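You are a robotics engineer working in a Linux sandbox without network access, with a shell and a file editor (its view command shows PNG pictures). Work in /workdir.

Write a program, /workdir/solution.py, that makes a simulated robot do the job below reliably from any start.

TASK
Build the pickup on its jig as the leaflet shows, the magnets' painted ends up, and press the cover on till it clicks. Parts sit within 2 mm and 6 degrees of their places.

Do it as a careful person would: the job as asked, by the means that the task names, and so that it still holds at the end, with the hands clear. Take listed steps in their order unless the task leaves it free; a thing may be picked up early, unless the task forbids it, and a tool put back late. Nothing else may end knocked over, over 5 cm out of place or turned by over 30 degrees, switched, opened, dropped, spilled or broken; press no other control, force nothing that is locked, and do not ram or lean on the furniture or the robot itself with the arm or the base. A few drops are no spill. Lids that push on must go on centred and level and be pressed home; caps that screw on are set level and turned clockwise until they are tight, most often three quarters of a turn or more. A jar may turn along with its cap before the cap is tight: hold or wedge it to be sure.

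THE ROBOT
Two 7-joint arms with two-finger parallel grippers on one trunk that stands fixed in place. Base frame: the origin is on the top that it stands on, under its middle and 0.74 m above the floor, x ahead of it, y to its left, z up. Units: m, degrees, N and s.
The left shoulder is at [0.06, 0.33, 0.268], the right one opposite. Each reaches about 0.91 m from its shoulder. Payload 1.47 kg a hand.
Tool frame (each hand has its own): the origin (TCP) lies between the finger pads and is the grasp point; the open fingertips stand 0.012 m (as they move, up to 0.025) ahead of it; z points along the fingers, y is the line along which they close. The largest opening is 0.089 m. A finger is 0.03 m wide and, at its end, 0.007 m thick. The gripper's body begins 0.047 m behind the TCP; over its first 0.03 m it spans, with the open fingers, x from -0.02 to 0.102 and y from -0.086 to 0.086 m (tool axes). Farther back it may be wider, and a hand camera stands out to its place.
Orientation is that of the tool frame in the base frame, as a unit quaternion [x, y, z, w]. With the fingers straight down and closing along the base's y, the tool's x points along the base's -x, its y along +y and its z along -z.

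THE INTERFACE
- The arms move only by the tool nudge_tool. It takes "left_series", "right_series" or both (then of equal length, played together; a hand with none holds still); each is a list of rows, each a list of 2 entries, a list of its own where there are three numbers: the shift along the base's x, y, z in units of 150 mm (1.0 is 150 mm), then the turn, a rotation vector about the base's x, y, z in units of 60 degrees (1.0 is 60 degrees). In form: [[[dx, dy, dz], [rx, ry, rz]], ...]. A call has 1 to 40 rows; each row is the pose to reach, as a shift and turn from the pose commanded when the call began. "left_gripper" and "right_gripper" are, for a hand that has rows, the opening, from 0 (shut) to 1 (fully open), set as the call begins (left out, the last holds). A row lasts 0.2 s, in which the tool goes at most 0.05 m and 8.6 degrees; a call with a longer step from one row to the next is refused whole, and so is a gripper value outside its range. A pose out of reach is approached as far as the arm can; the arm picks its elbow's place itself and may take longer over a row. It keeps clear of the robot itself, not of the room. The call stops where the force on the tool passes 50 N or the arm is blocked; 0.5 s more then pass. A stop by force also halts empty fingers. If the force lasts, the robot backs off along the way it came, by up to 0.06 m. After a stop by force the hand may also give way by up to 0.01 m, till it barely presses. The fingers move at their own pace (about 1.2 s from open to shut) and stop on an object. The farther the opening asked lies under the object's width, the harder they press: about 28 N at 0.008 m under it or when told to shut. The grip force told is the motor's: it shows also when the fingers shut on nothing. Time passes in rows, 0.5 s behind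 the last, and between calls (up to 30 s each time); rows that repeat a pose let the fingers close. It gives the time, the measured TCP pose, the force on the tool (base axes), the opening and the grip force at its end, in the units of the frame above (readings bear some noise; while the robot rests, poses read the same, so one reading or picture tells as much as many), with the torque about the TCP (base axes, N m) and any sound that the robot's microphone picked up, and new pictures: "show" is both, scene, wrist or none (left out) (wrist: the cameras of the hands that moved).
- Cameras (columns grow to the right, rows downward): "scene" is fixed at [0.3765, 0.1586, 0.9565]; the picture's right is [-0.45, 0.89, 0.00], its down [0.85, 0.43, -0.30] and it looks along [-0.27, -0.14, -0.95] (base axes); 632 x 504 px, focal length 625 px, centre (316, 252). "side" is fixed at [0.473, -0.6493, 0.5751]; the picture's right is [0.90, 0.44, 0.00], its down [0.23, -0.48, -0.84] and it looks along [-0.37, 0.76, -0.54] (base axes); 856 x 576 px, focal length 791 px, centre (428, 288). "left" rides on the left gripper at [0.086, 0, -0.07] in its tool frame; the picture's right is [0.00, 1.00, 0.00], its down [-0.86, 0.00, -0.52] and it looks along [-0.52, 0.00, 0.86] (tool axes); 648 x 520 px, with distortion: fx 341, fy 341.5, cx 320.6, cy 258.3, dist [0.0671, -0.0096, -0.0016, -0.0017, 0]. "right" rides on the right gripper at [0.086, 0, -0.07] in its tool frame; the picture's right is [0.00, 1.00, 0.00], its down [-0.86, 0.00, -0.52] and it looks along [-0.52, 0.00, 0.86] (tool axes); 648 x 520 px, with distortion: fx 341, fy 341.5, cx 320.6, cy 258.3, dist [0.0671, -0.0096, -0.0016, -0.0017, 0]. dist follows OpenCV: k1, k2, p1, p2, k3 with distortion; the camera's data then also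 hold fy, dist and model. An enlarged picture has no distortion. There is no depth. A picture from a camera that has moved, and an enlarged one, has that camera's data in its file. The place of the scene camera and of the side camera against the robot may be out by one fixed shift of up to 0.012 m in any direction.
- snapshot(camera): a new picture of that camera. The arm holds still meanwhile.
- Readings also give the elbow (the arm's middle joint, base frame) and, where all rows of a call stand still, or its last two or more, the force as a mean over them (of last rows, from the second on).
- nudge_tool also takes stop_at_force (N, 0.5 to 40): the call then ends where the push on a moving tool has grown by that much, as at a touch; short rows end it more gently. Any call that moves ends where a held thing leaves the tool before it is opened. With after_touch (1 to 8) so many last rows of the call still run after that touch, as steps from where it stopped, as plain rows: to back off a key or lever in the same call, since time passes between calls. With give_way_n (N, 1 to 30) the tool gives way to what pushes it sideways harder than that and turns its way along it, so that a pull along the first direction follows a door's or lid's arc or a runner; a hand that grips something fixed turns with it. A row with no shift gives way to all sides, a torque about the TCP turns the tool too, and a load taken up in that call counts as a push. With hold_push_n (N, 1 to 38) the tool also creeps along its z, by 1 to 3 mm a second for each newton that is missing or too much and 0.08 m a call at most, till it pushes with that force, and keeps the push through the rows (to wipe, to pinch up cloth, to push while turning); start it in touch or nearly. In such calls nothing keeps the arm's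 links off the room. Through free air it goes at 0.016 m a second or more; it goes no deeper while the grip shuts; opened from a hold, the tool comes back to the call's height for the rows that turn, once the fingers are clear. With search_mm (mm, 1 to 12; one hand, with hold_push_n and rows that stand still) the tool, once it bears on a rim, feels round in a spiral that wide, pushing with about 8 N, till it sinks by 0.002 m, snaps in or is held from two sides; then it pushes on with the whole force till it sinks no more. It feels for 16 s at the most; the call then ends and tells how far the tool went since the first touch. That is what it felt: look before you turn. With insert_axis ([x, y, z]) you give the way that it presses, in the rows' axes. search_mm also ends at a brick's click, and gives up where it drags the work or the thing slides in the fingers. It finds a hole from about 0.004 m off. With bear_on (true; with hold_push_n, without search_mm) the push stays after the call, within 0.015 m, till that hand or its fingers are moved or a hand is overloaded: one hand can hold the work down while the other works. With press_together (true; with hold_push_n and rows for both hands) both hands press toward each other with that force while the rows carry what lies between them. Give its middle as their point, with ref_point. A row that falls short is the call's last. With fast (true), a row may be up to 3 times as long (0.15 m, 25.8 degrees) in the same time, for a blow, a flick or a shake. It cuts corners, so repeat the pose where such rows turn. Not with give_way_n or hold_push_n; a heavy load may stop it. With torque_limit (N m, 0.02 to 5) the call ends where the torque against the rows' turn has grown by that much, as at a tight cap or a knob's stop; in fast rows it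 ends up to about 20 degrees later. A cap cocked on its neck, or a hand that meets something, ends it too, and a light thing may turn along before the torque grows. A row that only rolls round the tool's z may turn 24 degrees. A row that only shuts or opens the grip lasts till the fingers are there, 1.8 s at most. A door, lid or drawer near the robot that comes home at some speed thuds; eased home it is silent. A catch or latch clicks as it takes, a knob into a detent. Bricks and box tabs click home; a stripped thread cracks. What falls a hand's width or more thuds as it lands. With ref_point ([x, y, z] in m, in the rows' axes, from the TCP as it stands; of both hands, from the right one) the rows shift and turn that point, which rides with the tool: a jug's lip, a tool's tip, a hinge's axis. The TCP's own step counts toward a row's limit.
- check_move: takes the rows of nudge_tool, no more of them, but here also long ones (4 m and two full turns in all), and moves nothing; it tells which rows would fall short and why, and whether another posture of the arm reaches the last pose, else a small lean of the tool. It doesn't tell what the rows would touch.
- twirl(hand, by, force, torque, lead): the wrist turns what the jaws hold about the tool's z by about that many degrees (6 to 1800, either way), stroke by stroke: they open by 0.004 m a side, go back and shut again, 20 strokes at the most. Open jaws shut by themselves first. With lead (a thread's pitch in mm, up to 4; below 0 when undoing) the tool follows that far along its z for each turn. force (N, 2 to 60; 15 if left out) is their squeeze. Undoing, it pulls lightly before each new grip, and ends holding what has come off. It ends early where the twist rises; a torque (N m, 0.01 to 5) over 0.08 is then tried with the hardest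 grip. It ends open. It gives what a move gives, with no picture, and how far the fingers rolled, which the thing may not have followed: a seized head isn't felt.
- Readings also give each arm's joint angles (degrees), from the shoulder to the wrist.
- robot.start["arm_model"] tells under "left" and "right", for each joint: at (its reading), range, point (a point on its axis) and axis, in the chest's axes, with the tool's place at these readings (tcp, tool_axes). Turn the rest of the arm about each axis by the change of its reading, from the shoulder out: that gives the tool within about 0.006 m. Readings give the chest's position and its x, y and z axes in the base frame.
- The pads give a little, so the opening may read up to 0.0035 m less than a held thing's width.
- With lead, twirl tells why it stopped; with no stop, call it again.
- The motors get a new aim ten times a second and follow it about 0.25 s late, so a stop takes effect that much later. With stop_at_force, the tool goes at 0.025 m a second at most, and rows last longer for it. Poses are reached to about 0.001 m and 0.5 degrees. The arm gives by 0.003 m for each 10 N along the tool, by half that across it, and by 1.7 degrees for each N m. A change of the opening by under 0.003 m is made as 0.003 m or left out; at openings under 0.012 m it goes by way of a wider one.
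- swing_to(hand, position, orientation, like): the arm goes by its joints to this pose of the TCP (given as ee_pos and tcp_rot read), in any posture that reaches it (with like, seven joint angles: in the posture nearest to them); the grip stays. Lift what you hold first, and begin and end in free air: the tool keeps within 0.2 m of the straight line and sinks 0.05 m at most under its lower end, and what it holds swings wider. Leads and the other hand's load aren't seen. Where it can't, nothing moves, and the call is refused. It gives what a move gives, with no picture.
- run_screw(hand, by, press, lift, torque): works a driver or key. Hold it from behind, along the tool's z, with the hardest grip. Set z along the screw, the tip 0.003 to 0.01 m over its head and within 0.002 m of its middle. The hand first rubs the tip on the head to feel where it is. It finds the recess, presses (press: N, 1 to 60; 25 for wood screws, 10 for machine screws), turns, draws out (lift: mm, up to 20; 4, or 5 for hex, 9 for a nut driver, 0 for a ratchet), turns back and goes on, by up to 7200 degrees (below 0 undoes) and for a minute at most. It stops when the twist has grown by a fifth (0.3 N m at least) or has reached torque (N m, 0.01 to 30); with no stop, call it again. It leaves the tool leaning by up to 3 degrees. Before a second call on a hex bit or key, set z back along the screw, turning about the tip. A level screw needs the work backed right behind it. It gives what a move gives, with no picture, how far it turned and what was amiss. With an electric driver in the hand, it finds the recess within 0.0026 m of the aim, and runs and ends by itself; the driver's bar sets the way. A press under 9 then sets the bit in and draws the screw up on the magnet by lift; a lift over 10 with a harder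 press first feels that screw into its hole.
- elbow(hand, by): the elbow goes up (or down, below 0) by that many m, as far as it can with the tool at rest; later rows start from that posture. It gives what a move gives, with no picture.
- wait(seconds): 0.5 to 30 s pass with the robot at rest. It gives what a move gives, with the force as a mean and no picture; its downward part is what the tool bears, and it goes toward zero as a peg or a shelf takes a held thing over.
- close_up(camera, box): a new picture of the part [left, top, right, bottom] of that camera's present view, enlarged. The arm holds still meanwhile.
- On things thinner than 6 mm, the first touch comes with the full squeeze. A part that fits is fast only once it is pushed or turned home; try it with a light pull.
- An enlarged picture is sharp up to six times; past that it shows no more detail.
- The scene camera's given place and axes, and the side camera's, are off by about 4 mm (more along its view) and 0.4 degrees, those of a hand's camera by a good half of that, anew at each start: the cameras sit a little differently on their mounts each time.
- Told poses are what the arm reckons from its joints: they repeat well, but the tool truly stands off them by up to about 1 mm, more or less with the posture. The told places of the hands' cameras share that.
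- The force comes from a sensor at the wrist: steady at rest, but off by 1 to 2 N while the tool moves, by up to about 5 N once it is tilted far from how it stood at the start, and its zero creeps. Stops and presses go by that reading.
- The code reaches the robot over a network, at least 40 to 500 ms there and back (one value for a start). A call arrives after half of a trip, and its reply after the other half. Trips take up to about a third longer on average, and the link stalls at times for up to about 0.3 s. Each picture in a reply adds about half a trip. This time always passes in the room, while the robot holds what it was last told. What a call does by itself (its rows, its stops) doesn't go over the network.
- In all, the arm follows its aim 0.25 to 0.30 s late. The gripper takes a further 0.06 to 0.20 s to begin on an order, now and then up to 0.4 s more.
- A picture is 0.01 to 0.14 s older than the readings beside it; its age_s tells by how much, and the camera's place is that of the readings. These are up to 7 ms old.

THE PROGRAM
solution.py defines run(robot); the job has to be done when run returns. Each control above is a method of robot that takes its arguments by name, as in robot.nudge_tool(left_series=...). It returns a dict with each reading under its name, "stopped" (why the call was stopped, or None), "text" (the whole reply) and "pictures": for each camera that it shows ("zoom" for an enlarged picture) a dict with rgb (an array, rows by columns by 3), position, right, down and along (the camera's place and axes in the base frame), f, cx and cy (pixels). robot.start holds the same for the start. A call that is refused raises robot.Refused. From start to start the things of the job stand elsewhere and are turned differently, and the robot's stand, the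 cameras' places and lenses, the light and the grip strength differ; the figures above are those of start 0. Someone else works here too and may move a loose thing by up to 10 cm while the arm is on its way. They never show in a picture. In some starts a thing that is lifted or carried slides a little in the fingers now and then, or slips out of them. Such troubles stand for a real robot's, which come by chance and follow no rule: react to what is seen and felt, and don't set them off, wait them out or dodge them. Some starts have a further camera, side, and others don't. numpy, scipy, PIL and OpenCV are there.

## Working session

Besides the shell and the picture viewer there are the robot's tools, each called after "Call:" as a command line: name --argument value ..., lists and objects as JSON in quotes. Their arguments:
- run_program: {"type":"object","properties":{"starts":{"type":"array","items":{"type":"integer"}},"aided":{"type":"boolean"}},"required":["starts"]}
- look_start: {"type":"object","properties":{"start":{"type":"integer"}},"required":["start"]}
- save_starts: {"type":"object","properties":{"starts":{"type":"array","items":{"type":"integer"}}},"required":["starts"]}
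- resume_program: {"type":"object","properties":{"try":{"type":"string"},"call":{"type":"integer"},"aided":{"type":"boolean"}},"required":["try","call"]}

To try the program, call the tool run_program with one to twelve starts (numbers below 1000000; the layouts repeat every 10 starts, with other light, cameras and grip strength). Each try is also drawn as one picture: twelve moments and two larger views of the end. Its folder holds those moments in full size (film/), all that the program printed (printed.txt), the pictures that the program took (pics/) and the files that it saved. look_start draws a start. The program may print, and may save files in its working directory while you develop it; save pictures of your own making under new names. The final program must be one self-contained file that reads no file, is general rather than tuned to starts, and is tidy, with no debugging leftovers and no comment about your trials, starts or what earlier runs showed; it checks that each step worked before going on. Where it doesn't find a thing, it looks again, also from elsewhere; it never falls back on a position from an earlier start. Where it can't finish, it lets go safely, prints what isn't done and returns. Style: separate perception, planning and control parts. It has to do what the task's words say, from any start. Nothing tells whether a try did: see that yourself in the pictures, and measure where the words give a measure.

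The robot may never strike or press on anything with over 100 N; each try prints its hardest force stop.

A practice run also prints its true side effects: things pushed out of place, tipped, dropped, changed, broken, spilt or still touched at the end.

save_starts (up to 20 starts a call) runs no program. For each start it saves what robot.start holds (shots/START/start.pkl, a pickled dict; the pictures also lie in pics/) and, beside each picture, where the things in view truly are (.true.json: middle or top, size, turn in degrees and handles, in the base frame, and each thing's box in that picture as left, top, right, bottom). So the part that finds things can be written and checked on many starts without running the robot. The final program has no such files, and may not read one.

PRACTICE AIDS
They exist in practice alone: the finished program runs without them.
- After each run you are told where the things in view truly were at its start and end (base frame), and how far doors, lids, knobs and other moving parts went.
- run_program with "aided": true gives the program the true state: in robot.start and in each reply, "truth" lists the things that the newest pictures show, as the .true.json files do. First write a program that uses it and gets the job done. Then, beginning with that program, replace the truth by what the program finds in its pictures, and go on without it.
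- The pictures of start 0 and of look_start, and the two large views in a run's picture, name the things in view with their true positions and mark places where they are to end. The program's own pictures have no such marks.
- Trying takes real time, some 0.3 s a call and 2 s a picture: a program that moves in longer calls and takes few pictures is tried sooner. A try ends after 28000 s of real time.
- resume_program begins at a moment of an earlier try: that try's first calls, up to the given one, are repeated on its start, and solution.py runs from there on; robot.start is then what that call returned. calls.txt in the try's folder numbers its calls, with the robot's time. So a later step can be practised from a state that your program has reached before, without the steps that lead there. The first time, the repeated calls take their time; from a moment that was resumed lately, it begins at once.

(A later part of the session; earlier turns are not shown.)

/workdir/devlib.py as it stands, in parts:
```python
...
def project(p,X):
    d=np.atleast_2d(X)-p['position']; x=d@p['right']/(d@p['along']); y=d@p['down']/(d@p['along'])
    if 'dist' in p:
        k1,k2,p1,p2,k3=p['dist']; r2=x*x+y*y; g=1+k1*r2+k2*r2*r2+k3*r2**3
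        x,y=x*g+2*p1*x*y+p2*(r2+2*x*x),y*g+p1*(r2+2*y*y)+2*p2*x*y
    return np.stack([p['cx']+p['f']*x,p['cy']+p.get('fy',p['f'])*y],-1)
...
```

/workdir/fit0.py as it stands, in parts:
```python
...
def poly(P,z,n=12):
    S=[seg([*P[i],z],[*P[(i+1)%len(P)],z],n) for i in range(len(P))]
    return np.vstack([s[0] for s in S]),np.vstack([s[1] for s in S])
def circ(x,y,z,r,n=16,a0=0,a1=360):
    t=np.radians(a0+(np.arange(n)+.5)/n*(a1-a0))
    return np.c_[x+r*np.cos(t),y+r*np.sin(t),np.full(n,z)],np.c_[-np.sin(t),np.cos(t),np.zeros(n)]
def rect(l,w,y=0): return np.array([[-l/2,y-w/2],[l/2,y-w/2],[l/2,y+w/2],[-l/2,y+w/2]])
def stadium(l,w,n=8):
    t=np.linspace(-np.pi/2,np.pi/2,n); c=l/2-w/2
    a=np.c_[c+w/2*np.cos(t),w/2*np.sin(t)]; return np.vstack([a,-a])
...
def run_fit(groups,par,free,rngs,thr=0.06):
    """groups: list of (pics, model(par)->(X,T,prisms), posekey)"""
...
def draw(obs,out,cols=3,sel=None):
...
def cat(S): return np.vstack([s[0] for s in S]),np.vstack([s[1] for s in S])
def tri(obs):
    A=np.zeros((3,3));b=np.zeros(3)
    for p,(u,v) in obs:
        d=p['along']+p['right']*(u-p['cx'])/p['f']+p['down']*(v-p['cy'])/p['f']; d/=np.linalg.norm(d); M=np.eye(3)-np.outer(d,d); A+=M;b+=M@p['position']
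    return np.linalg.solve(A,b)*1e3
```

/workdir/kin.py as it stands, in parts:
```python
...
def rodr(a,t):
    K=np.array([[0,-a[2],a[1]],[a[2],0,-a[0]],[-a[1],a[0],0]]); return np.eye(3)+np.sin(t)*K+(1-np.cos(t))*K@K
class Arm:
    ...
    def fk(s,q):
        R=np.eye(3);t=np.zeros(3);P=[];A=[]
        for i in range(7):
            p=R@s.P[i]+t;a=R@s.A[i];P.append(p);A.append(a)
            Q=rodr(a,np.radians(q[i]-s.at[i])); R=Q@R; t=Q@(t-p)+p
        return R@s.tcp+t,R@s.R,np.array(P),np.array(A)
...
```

View /workdir/pics/a.png

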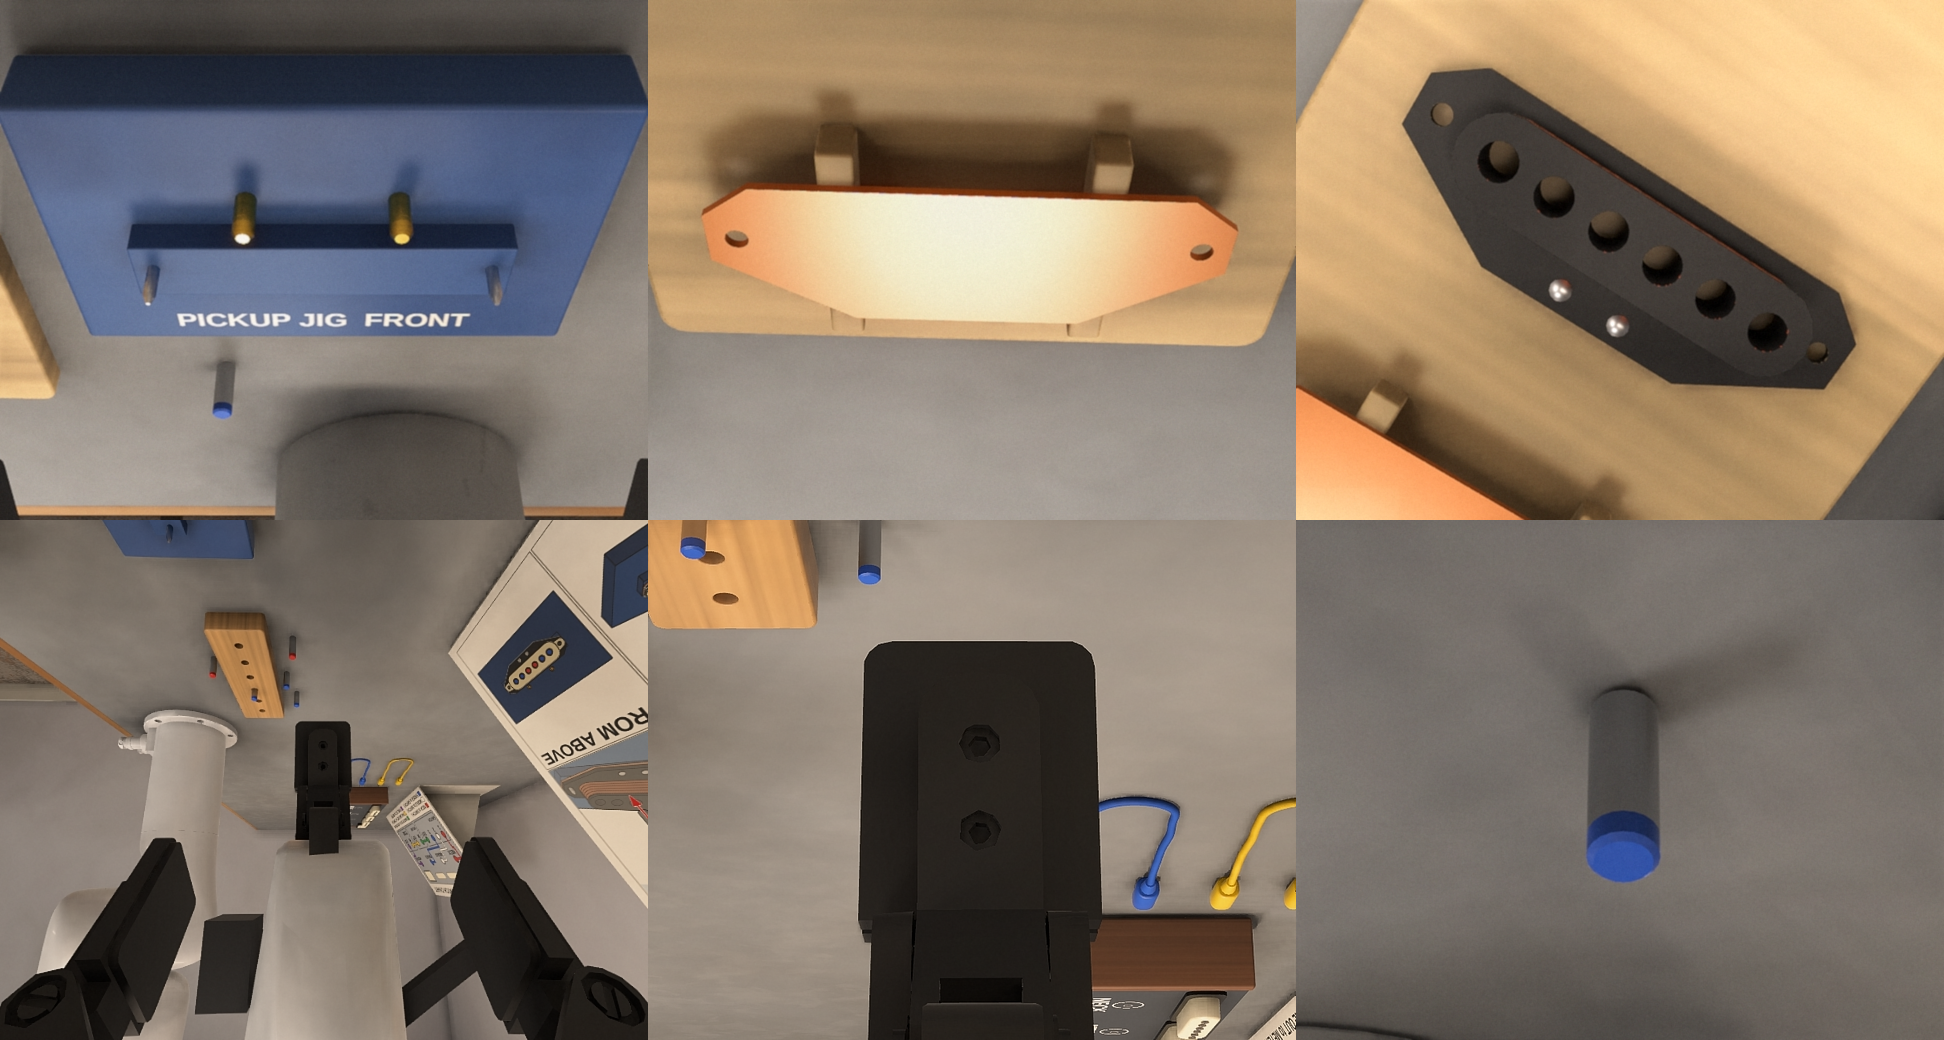

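```bash
cd /workdir; cat > fit2.py <<'E'
from fit0 import *
L=pickle.load(open('runs/005_start14/log.pkl','rb'))
G=lambda t:[p for p in L if p['tag']==t]
def jig(q):
    bl,bw,bh=q['base']; pl,pw,ph,py=q['ped']; qx,qy,qz,qr=q['post']; nx,nz,nr=q['pin']
    S=[poly(rect(bl,bw),bh),poly(rect(pl,pw,py),ph),poly(rect(pl,pw,py),bh)]
    for s in(-1,1): S+=[circ(s*qx,qy,qz,qr),circ(s*nx,0,nz,nr,8)]
    return *cat(S),[(rect(bl,bw),0,bh),(rect(pl,pw,py),bh,ph)]
def outline(o):
    a,b,c,d,e,f,g=o
    H=np.array([[a,b],[c,d],[c,e],[f,g]]); return np.vstack([H,(H*[-1,1])[::-1]])
def plate(q):
    P=outline(q['out']); t,hx,hr=q['pl']
    return *cat([poly(P,t),poly(P,0),circ(hx,0,t,hr),circ(-hx,0,t,hr)]),[(P,0,t)]
def bobbin(q):
    P=outline(q['out2']); t,hx,hr,H,l,w,pit,r=q['bb']; St=stadium(l,w)
    return *cat([poly(P,t),circ(hx,0,t,hr),circ(-hx,0,t,hr),poly(St,H,3)]+[circ((i-2.5)*pit,0,H,r) for i in range(6)]),[(P,0,t),(St,t,H)]
def cover(q):
    t,hx,hr,H,l,w,pit,r,cr=q['cv']
    c=np.linspace(0,np.pi/2,5); Q=np.c_[l/2-cr+cr*np.cos(c),w/2-cr+cr*np.sin(c)]
    St=np.vstack([Q,(Q*[-1,1])[::-1],-Q,(Q*[1,-1])[::-1]])
    return *cat([circ(hx,0,t,hr),circ(-hx,0,t,hr),poly(St,H-.5,4),poly(St,0,4)]+[circ((i-2.5)*pit,0,H,r) for i in range(6)]),[(St,0,H-.5)]
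if __name__=='__main__':
    par=dict(he=[0,0,0,0,0,0],jig=[167,30,0,-90],base=[129,79,19.5],ped=[86,16.5,28,-1.5],post=[16.7,14.3,32,1.5],pin=[38.3,38,0.5])
    g=[(G('jig'),jig,'jig')]
    q,obs=run_fit(g,par,['he','jig'],[14,10,6])
    q,obs=run_fit(g,q,['he','jig','base','ped','post','pin'],[6,4,3,2])
    print(q)
    o=[18,-19,44,-7,4,37,11]
    q.update(plate=[108,179,17,-92],bobbin=[172,177,9,-92],cover=[284,126,0,-119],out=[20,-18,44,-6,4,37,11],out2=[20,-18,44,-6,4,37,11],pl=[2,38.3,2],bb=[2,38.3,2,15,66,16,10.5,3.3],cv=[1.5,38.3,2,14,70,20,10.5,3.4,8])
    q['plate'][0]+=3.5;q['bobbin'][0]+=3.5
    g+=[(G('plate'),plate,'plate'),(G('bobbin'),bobbin,'bobbin'),(G('cover'),cover,'cover')]
    q,obs=run_fit(g[1:],q,['plate','bobbin','cover'],[24,16,10])
    q,obs=run_fit(g[1:],q,['plate','bobbin','cover','out','out2','pl','bb','cv'],[14,10,6,4])
    q,obs=run_fit(g,q,list(q),[3,2])
    for k in q: print(k,q[k])
    draw(obs,'pics/a.png',sel=[2,7,9,10,12,14]); pickle.dump(q,open('q2.pkl','wb'))
E
python3 fit2.py
```

```text
14 972 0.8866769364596058
10 974 0.8064736512779097
6 911 0.6724599328897292
6 916 0.5127576871399784
4 908 0.44066412753927536
3 837 0.3487147010888903
2 689 0.26571166697065973
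{'he': array([ 0.06 , -0.166, -3.44 ,  0.107, -0.011, -0.157]), 'jig': array([167.099,  29.869,  -1.026, -89.698]), 'base': array([130.235,  79.941,  19.428]), 'ped': array([87.782, 16.528, 27.694, -1.616]), 'post': array([17.071, 14.565, 31.913,  1.579]), 'pin': array([39.107, 38.401,  0.554])}
24 1872 2.208487432788318
16 1880 1.7650901748308403
10 1813 1.5384359227310198
14 1899 0.6477493873208925
10 2056 0.6060356135204072
6 1970 0.5247129325424718
4 1777 0.42461608678553964
3 2487 0.3040586022035808
2 2245 0.22622546636836802
he [ 0.736 -0.124 -3.722  0.118 -0.175 -0.027]
jig [167.105  29.842  -1.013 -89.929]
base [130.278  80.112  19.381]
ped [87.935 16.502 27.709 -1.577]
post [17.063 14.597 31.933  1.583]
pin [39.12  38.425  0.563]
plate [112.75  178.958  18.528 -92.282]
bobbin [176.633 176.226   8.429 -92.273]
cover [ 284.275  125.736   -0.234 -119.305]
out [ 20.14  -19.14   44.257  -5.057   5.003  36.14   11.108]
out2 [ 20.639 -19.61   44.868  -5.4     4.767  36.23   11.25 ]
pl [ 0.005 39.192  1.931]
bb [ 0.793 39.34   1.778 15.59  67.403 16.253 10.448  3.248]
cv [ 1.722 39.234  1.905 14.048 71.69  20.146 10.478  3.445  7.974]
```

View /workdir/pics/a.png

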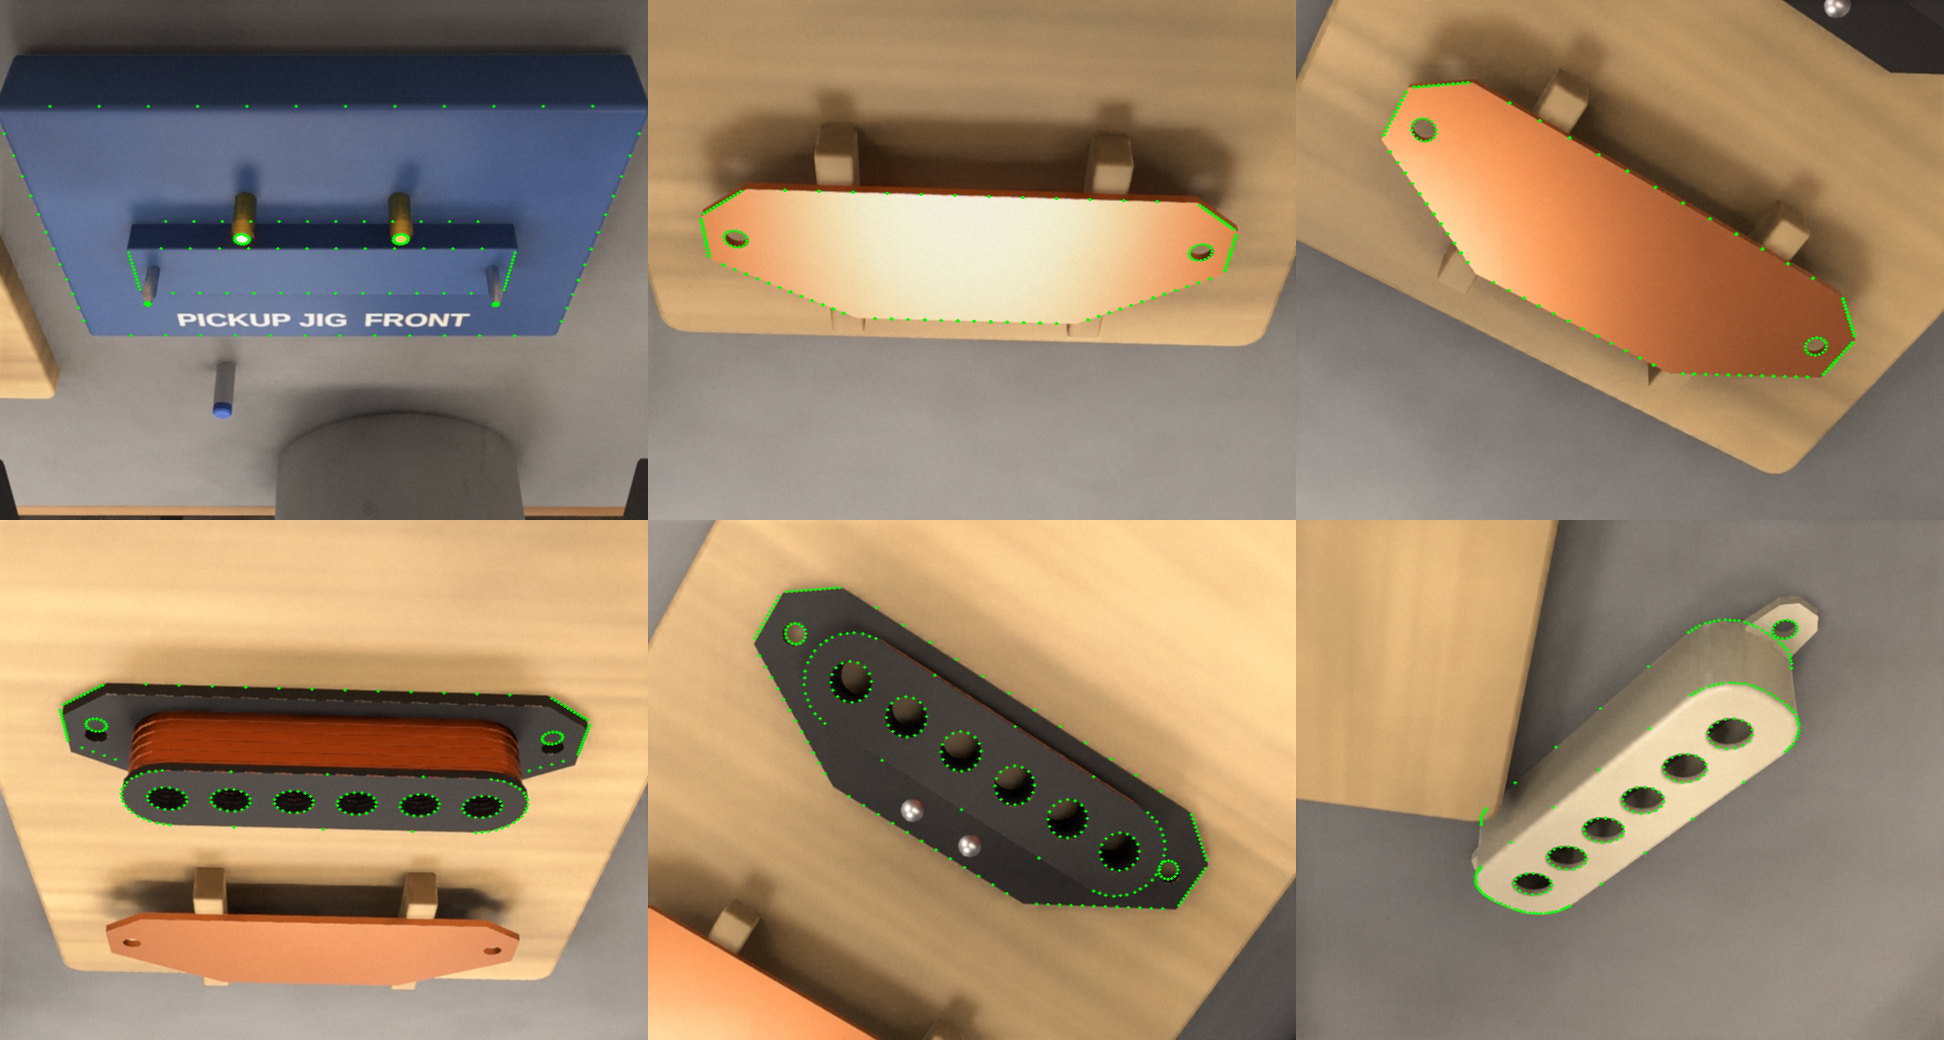

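```bash
cd /workdir; cat > ov.py <<'E'
import pickle,sys,numpy as np,cv2
from kin import *
from devlib import project
# capsules in the straight-up posture, relative to the arm's foot (mm): link, a, b, radius
CAPS=[(0,(0,0,0),(0,0,150),50),(0,(-40,0,45),(-85,0,45),28),
(1,(0,0,170),(0,0,268),50),(1,(0,-5,268),(0,30,268),52),
(2,(0,65,268),(0,65,375),48),(2,(0,65,385),(0,0,400),46),(2,(0,0,400),(0,0,470),46),
(3,(0,0,470),(52,0,561),46),(3,(52,0,561),(52,-20,561),47),
(4,(52,-55,561),(-10,-50,650),42),(4,(-25,-40,670),(-25,0,690),42),(4,(-25,0,690),(-25,0,750),42),
(5,(-25,0,750),(-25,55,830),40),(5,(-25,55,830),(-25,55,903),38),
(6,(-25,0,903),(-101,0,903),42),(6,(-101,0,903),(-101,0,1000),42)]
HAND=[((-38,-38,-150),(38,38,-105)),((-30,-50,-110),(30,50,-47)),((-72,-22,-140),(-35,22,-88)),((70,-17,-100),(108,17,-62)),((30,-8,-140),(80,8,-90)),((-16,-62,-50),(16,62,12))]
def frames(a,q):
    out=[(np.eye(3),np.zeros(3))];R=np.eye(3);t=np.zeros(3)
    _,_,P,A=a.fk(np.zeros(7))
    for i in range(7):
        p=R@P[i]+t;Q=rodr(R@A[i],np.radians(q[i]));R=Q@R;t=Q@(t-p)+p;out.append((R,t))
    return out,P[0]*[1,1,0]
def draw(S,c):
    p=S['pictures'][c]; im=p['rgb'][...,::-1].copy(); m=np.zeros(im.shape[:2],'u1')
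    for h in('left','right'):
        a=Arm(S,h); q=S[h+'_joint angles']; F,foot=frames(a,q)
        for l,A,B,r in CAPS:
            for s in np.linspace(0,1,12):
                X=F[l][0]@(foot+(np.array(A)*(1-s)+np.array(B)*s)*1e-3)+F[l][1]; z=(X-p['position'])@p['along']
                if z>0.08:
                    u=project(p,X)[0]; cv2.circle(m,(int(u[0]),int(u[1])),int(r*1e-3*p['f']/z),255,-1)
        x,R,_,_=a.fk(q)
        for lo,hi in HAND:
            box(im,p,np.array([[i,j,k] for i in(lo[0],hi[0]) for j in(lo[1],hi[1]) for k in(lo[2],hi[2])])*1e-3@R.T+x)
    for lo,hi in [((-42,-42,0),(42,42,45)),((-75,-22,70),(65,22,88))]:
        box(im,p,np.array([[i,j,k] for i in(lo[0],hi[0]) for j in(lo[1],hi[1]) for k in(lo[2],hi[2])])*1e-3)
    u=project(p,np.array([[0,0,.09],[-.06,0,.45]])).astype(int); cv2.line(im,tuple(u[0]),tuple(u[1]),(0,255,255),1)
    cs,_=cv2.findContours(m,cv2.RETR_LIST,cv2.CHAIN_APPROX_NONE); cv2.drawContours(im,cs,-1,(0,0,255),1)
    o=np.zeros((576,856,3),'u1'); o[:im.shape[0],:im.shape[1]]=im; return o
def box(im,p,X):
    if ((X-p['position'])@p['along']).min()<0.05: return
    u=project(p,X).astype(int)
    for i in range(8):
        for b in(1,2,4):
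            if not i&b: cv2.line(im,tuple(u[i]),tuple(u[i|b]),(0,255,0),1)
if __name__=='__main__':
    ims=[draw(pickle.load(open(f'shots/{s}/start.pkl','rb')),c) for s,c in [(0,'side'),(1,'scene'),(6,'scene'),(8,'scene')]]
    cv2.imwrite('pics/a.png',np.vstack([np.hstack(ims[:2]),np.hstack(ims[2:])]))
E
python3 ov.py
```

```text
(no output)
```

View /workdir/pics/a.png

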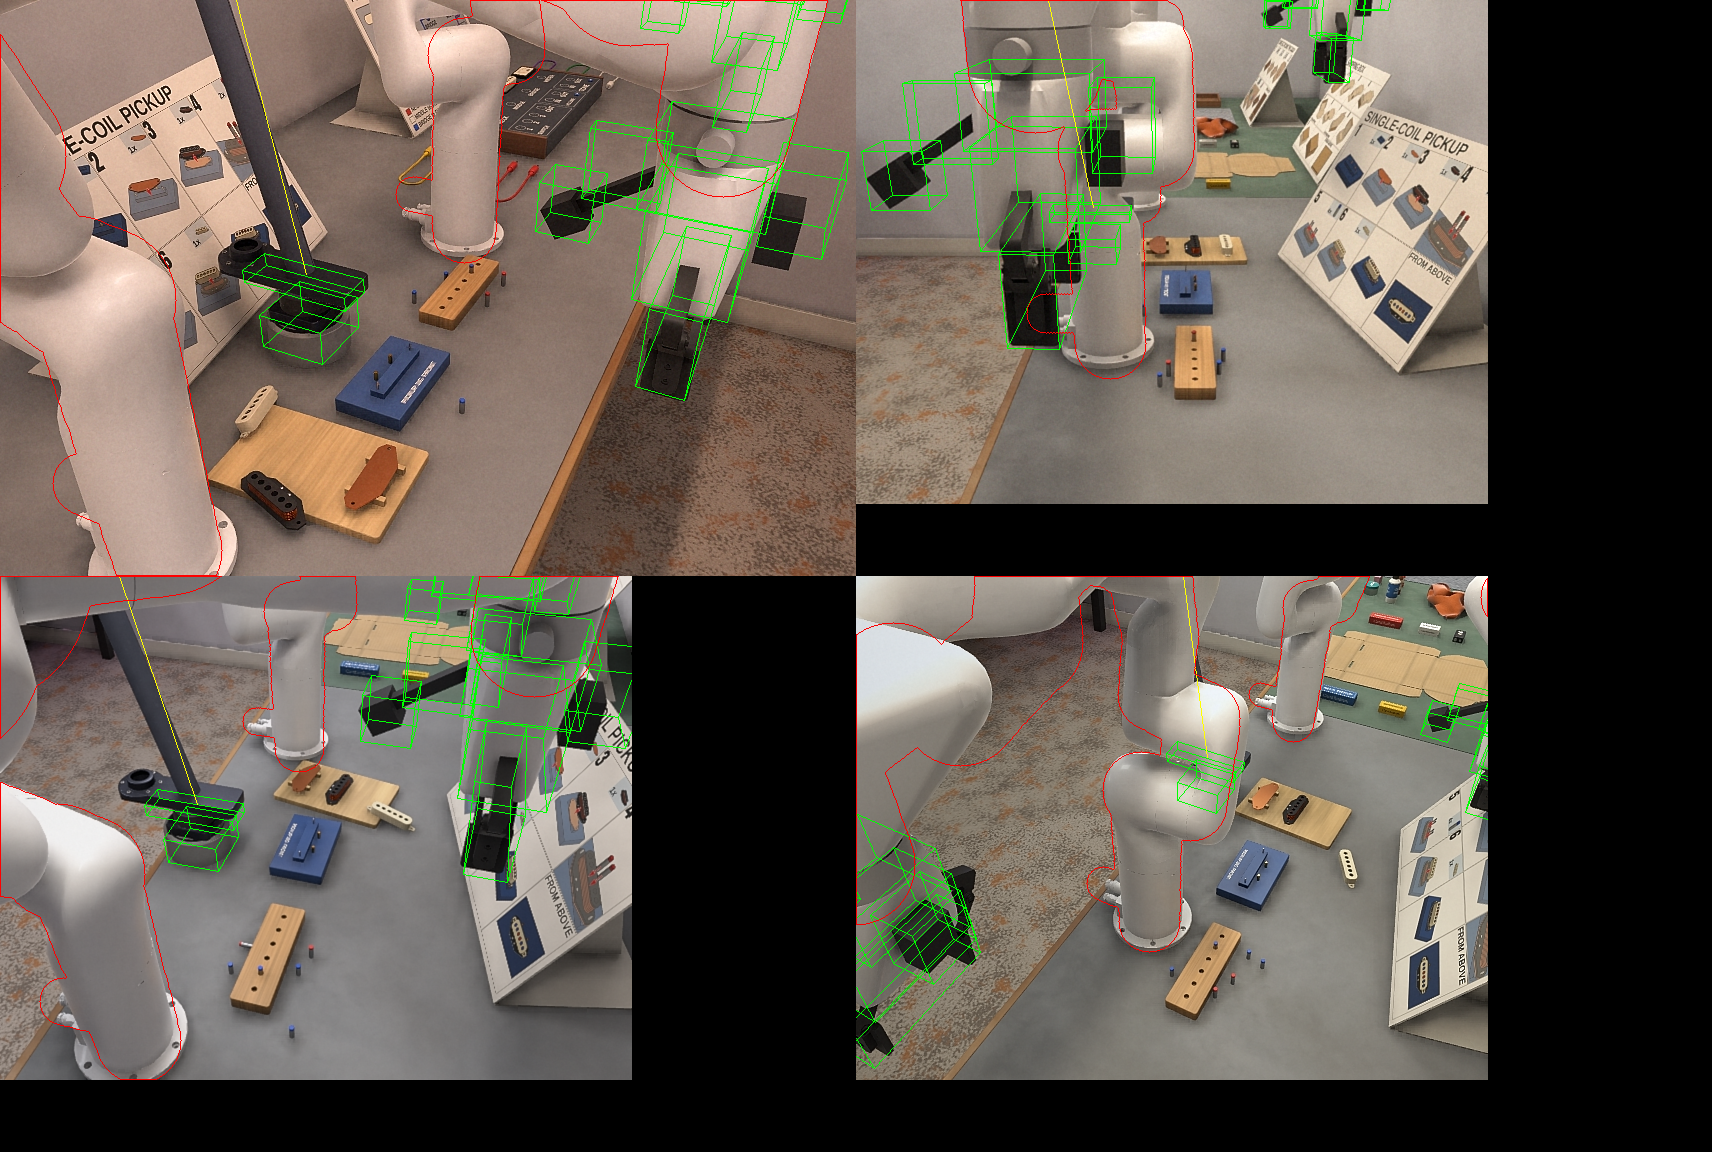

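```bash
cd /workdir; python3 - <<'E'
import pickle,numpy as np
from fit0 import tri
from devlib import project
np.set_printoptions(precision=1,suppress=True)
P=lambda s,c: pickle.load(open(f'shots/{s}/start.pkl','rb'))['pictures'][c]
def hit(p,uv,n,d):
    r=p['along']+p['right']*(uv[0]-p['cx'])/p['f']+p['down']*(uv[1]-p['cy'])/p['f']; t=(d-p['position']@n)/(r@n); return (p['position']+t*r)*1e3
a=P(0,'side'); b=P(6,'scene'); y=np.array([0,1.,0])
print('pole',hit(a,(293,255),y,0),hit(a,(214,0),y,0),hit(b,(183,783-576),y,0),hit(b,(107,615-576),y,0))
print('plate top corners',tri([(a,(367,273)),(b,(243,792-576))]),tri([(a,(357,288)),(b,(236,805-576))]))
print('ring',tri([(a,(246,244)),(b,(141,777-576))]))
L=pickle.load(open('runs/005_start14/log.pkl','rb')); p=L[18]; x,R=p['pose']['right']
import cv2
def und(u):
    K=np.array([[p['f'],0,p['cx']],[0,p['fy'],p['cy']],[0,0,1]]); return cv2.undistortPoints(np.array([[u]],float),K,p['dist'],P=K)[0,0]
for nm,u,yy in [('box',(205,401),-.025),('box',(262,396),-.025),('box',(197,488),-.025),('box',(250,494),-.025),('body',(278,330),-.03),('body',(390,330),-.03),('body',(245,519),-.02),('body',(409,519),-.02)]:
    X=hit(p,und(u),R[:,1],R[:,1]@x+yy*np.sign(R[:,1]@(x-p['position'])))/1e3; print(nm,R.T@(X-x)*1e3)
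S=pickle.load(open('shots/1/start.pkl','rb')); p=S['pictures']['scene']; x=np.array(S['right_ee_pos'])
from scipy.spatial.transform import Rotation as Rot
R=Rot.from_quat(S['right_tcp_rot']).as_matrix(); print(R)
for u,yy in [((230,123),-.025),((268,123),-.025),((230,186),-.025),((266,186),-.025),((10,185),0),((42,209),0),((62,180),0),((40,150),0),((115,120),0),((115,140),0)]:
    print(u,R.T@(hit(p,u,R[:,1],R[:,1]@x+yy)/1e3-x)*1e3)
E
```

```text
pole [-16.    0.  112.2] [-80.1   0.  391.8] [-17.3   0.  125. ] [-82.4   0.  364.8]
plate top corners [43.7 69.  68.5] [35.3 56.6 50.8]
ring [-120.5   47.5   80.9]
box [-51.3 -25.  -82.1]
box [-26.7 -25.  -80.5]
box [ -50.8  -25.  -114. ]
box [ -29.4  -25.  -116.5]
body [-20.2 -30.  -52.6]
body [ 30.3 -30.  -52.7]
body [ -31.7  -20.  -126.5]
body [  34.9  -20.  -126.6]
[[-1.  0.  0.]
 [ 0.  1.  0.]
 [ 0.  0. -1.]]
(230, 123) [ -33.   -25.  -119.8]
(268, 123) [ -55.6  -25.  -119.9]
(230, 186) [-31.3 -25.  -81.2]
(266, 186) [-53.4 -25.  -81.3]
(10, 185) [116.7   0.  -74. ]
(42, 209) [ 97.9   0.  -57.7]
(62, 180) [ 81.9   0.  -77.5]
(40, 150) [ 93.5   0.  -97.3]
(115, 120) [  43.1    0.  -116.7]
(115, 140) [  44.4    0.  -104. ]
```

```bash
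cd /workdir; python3 - <<'E'
import pickle,numpy as np
from fit0 import tri
np.set_printoptions(precision=1,suppress=True)
P=lambda s,c: pickle.load(open(f'shots/{s}/start.pkl','rb'))['pictures'][c]
s4,s7,s6,s5,s9=[P(i,'scene') for i in(4,7,6,5,9)]
print('left front',tri([(s4,(299,283)),(s7,(234,333)),(s6,(241,762-550)),(s5,(314,163)),(s9,(277,385))]))
print('right front',tri([(s4,(334,292)),(s7,(270,353)),(s6,(243,775-550)),(s5,(296,189)),(s9,(297,365))]))
print('ring',tri([(s7,(184,449)),(s6,(141,751-550)),(s5,(222,120)),(s9,(377,435))]))
E
```

```text
left front [ 68.1  25.4 109.8]
right front [ 71.8 -21.5 110.9]
ring [-83.5   1.7 118.9]
```

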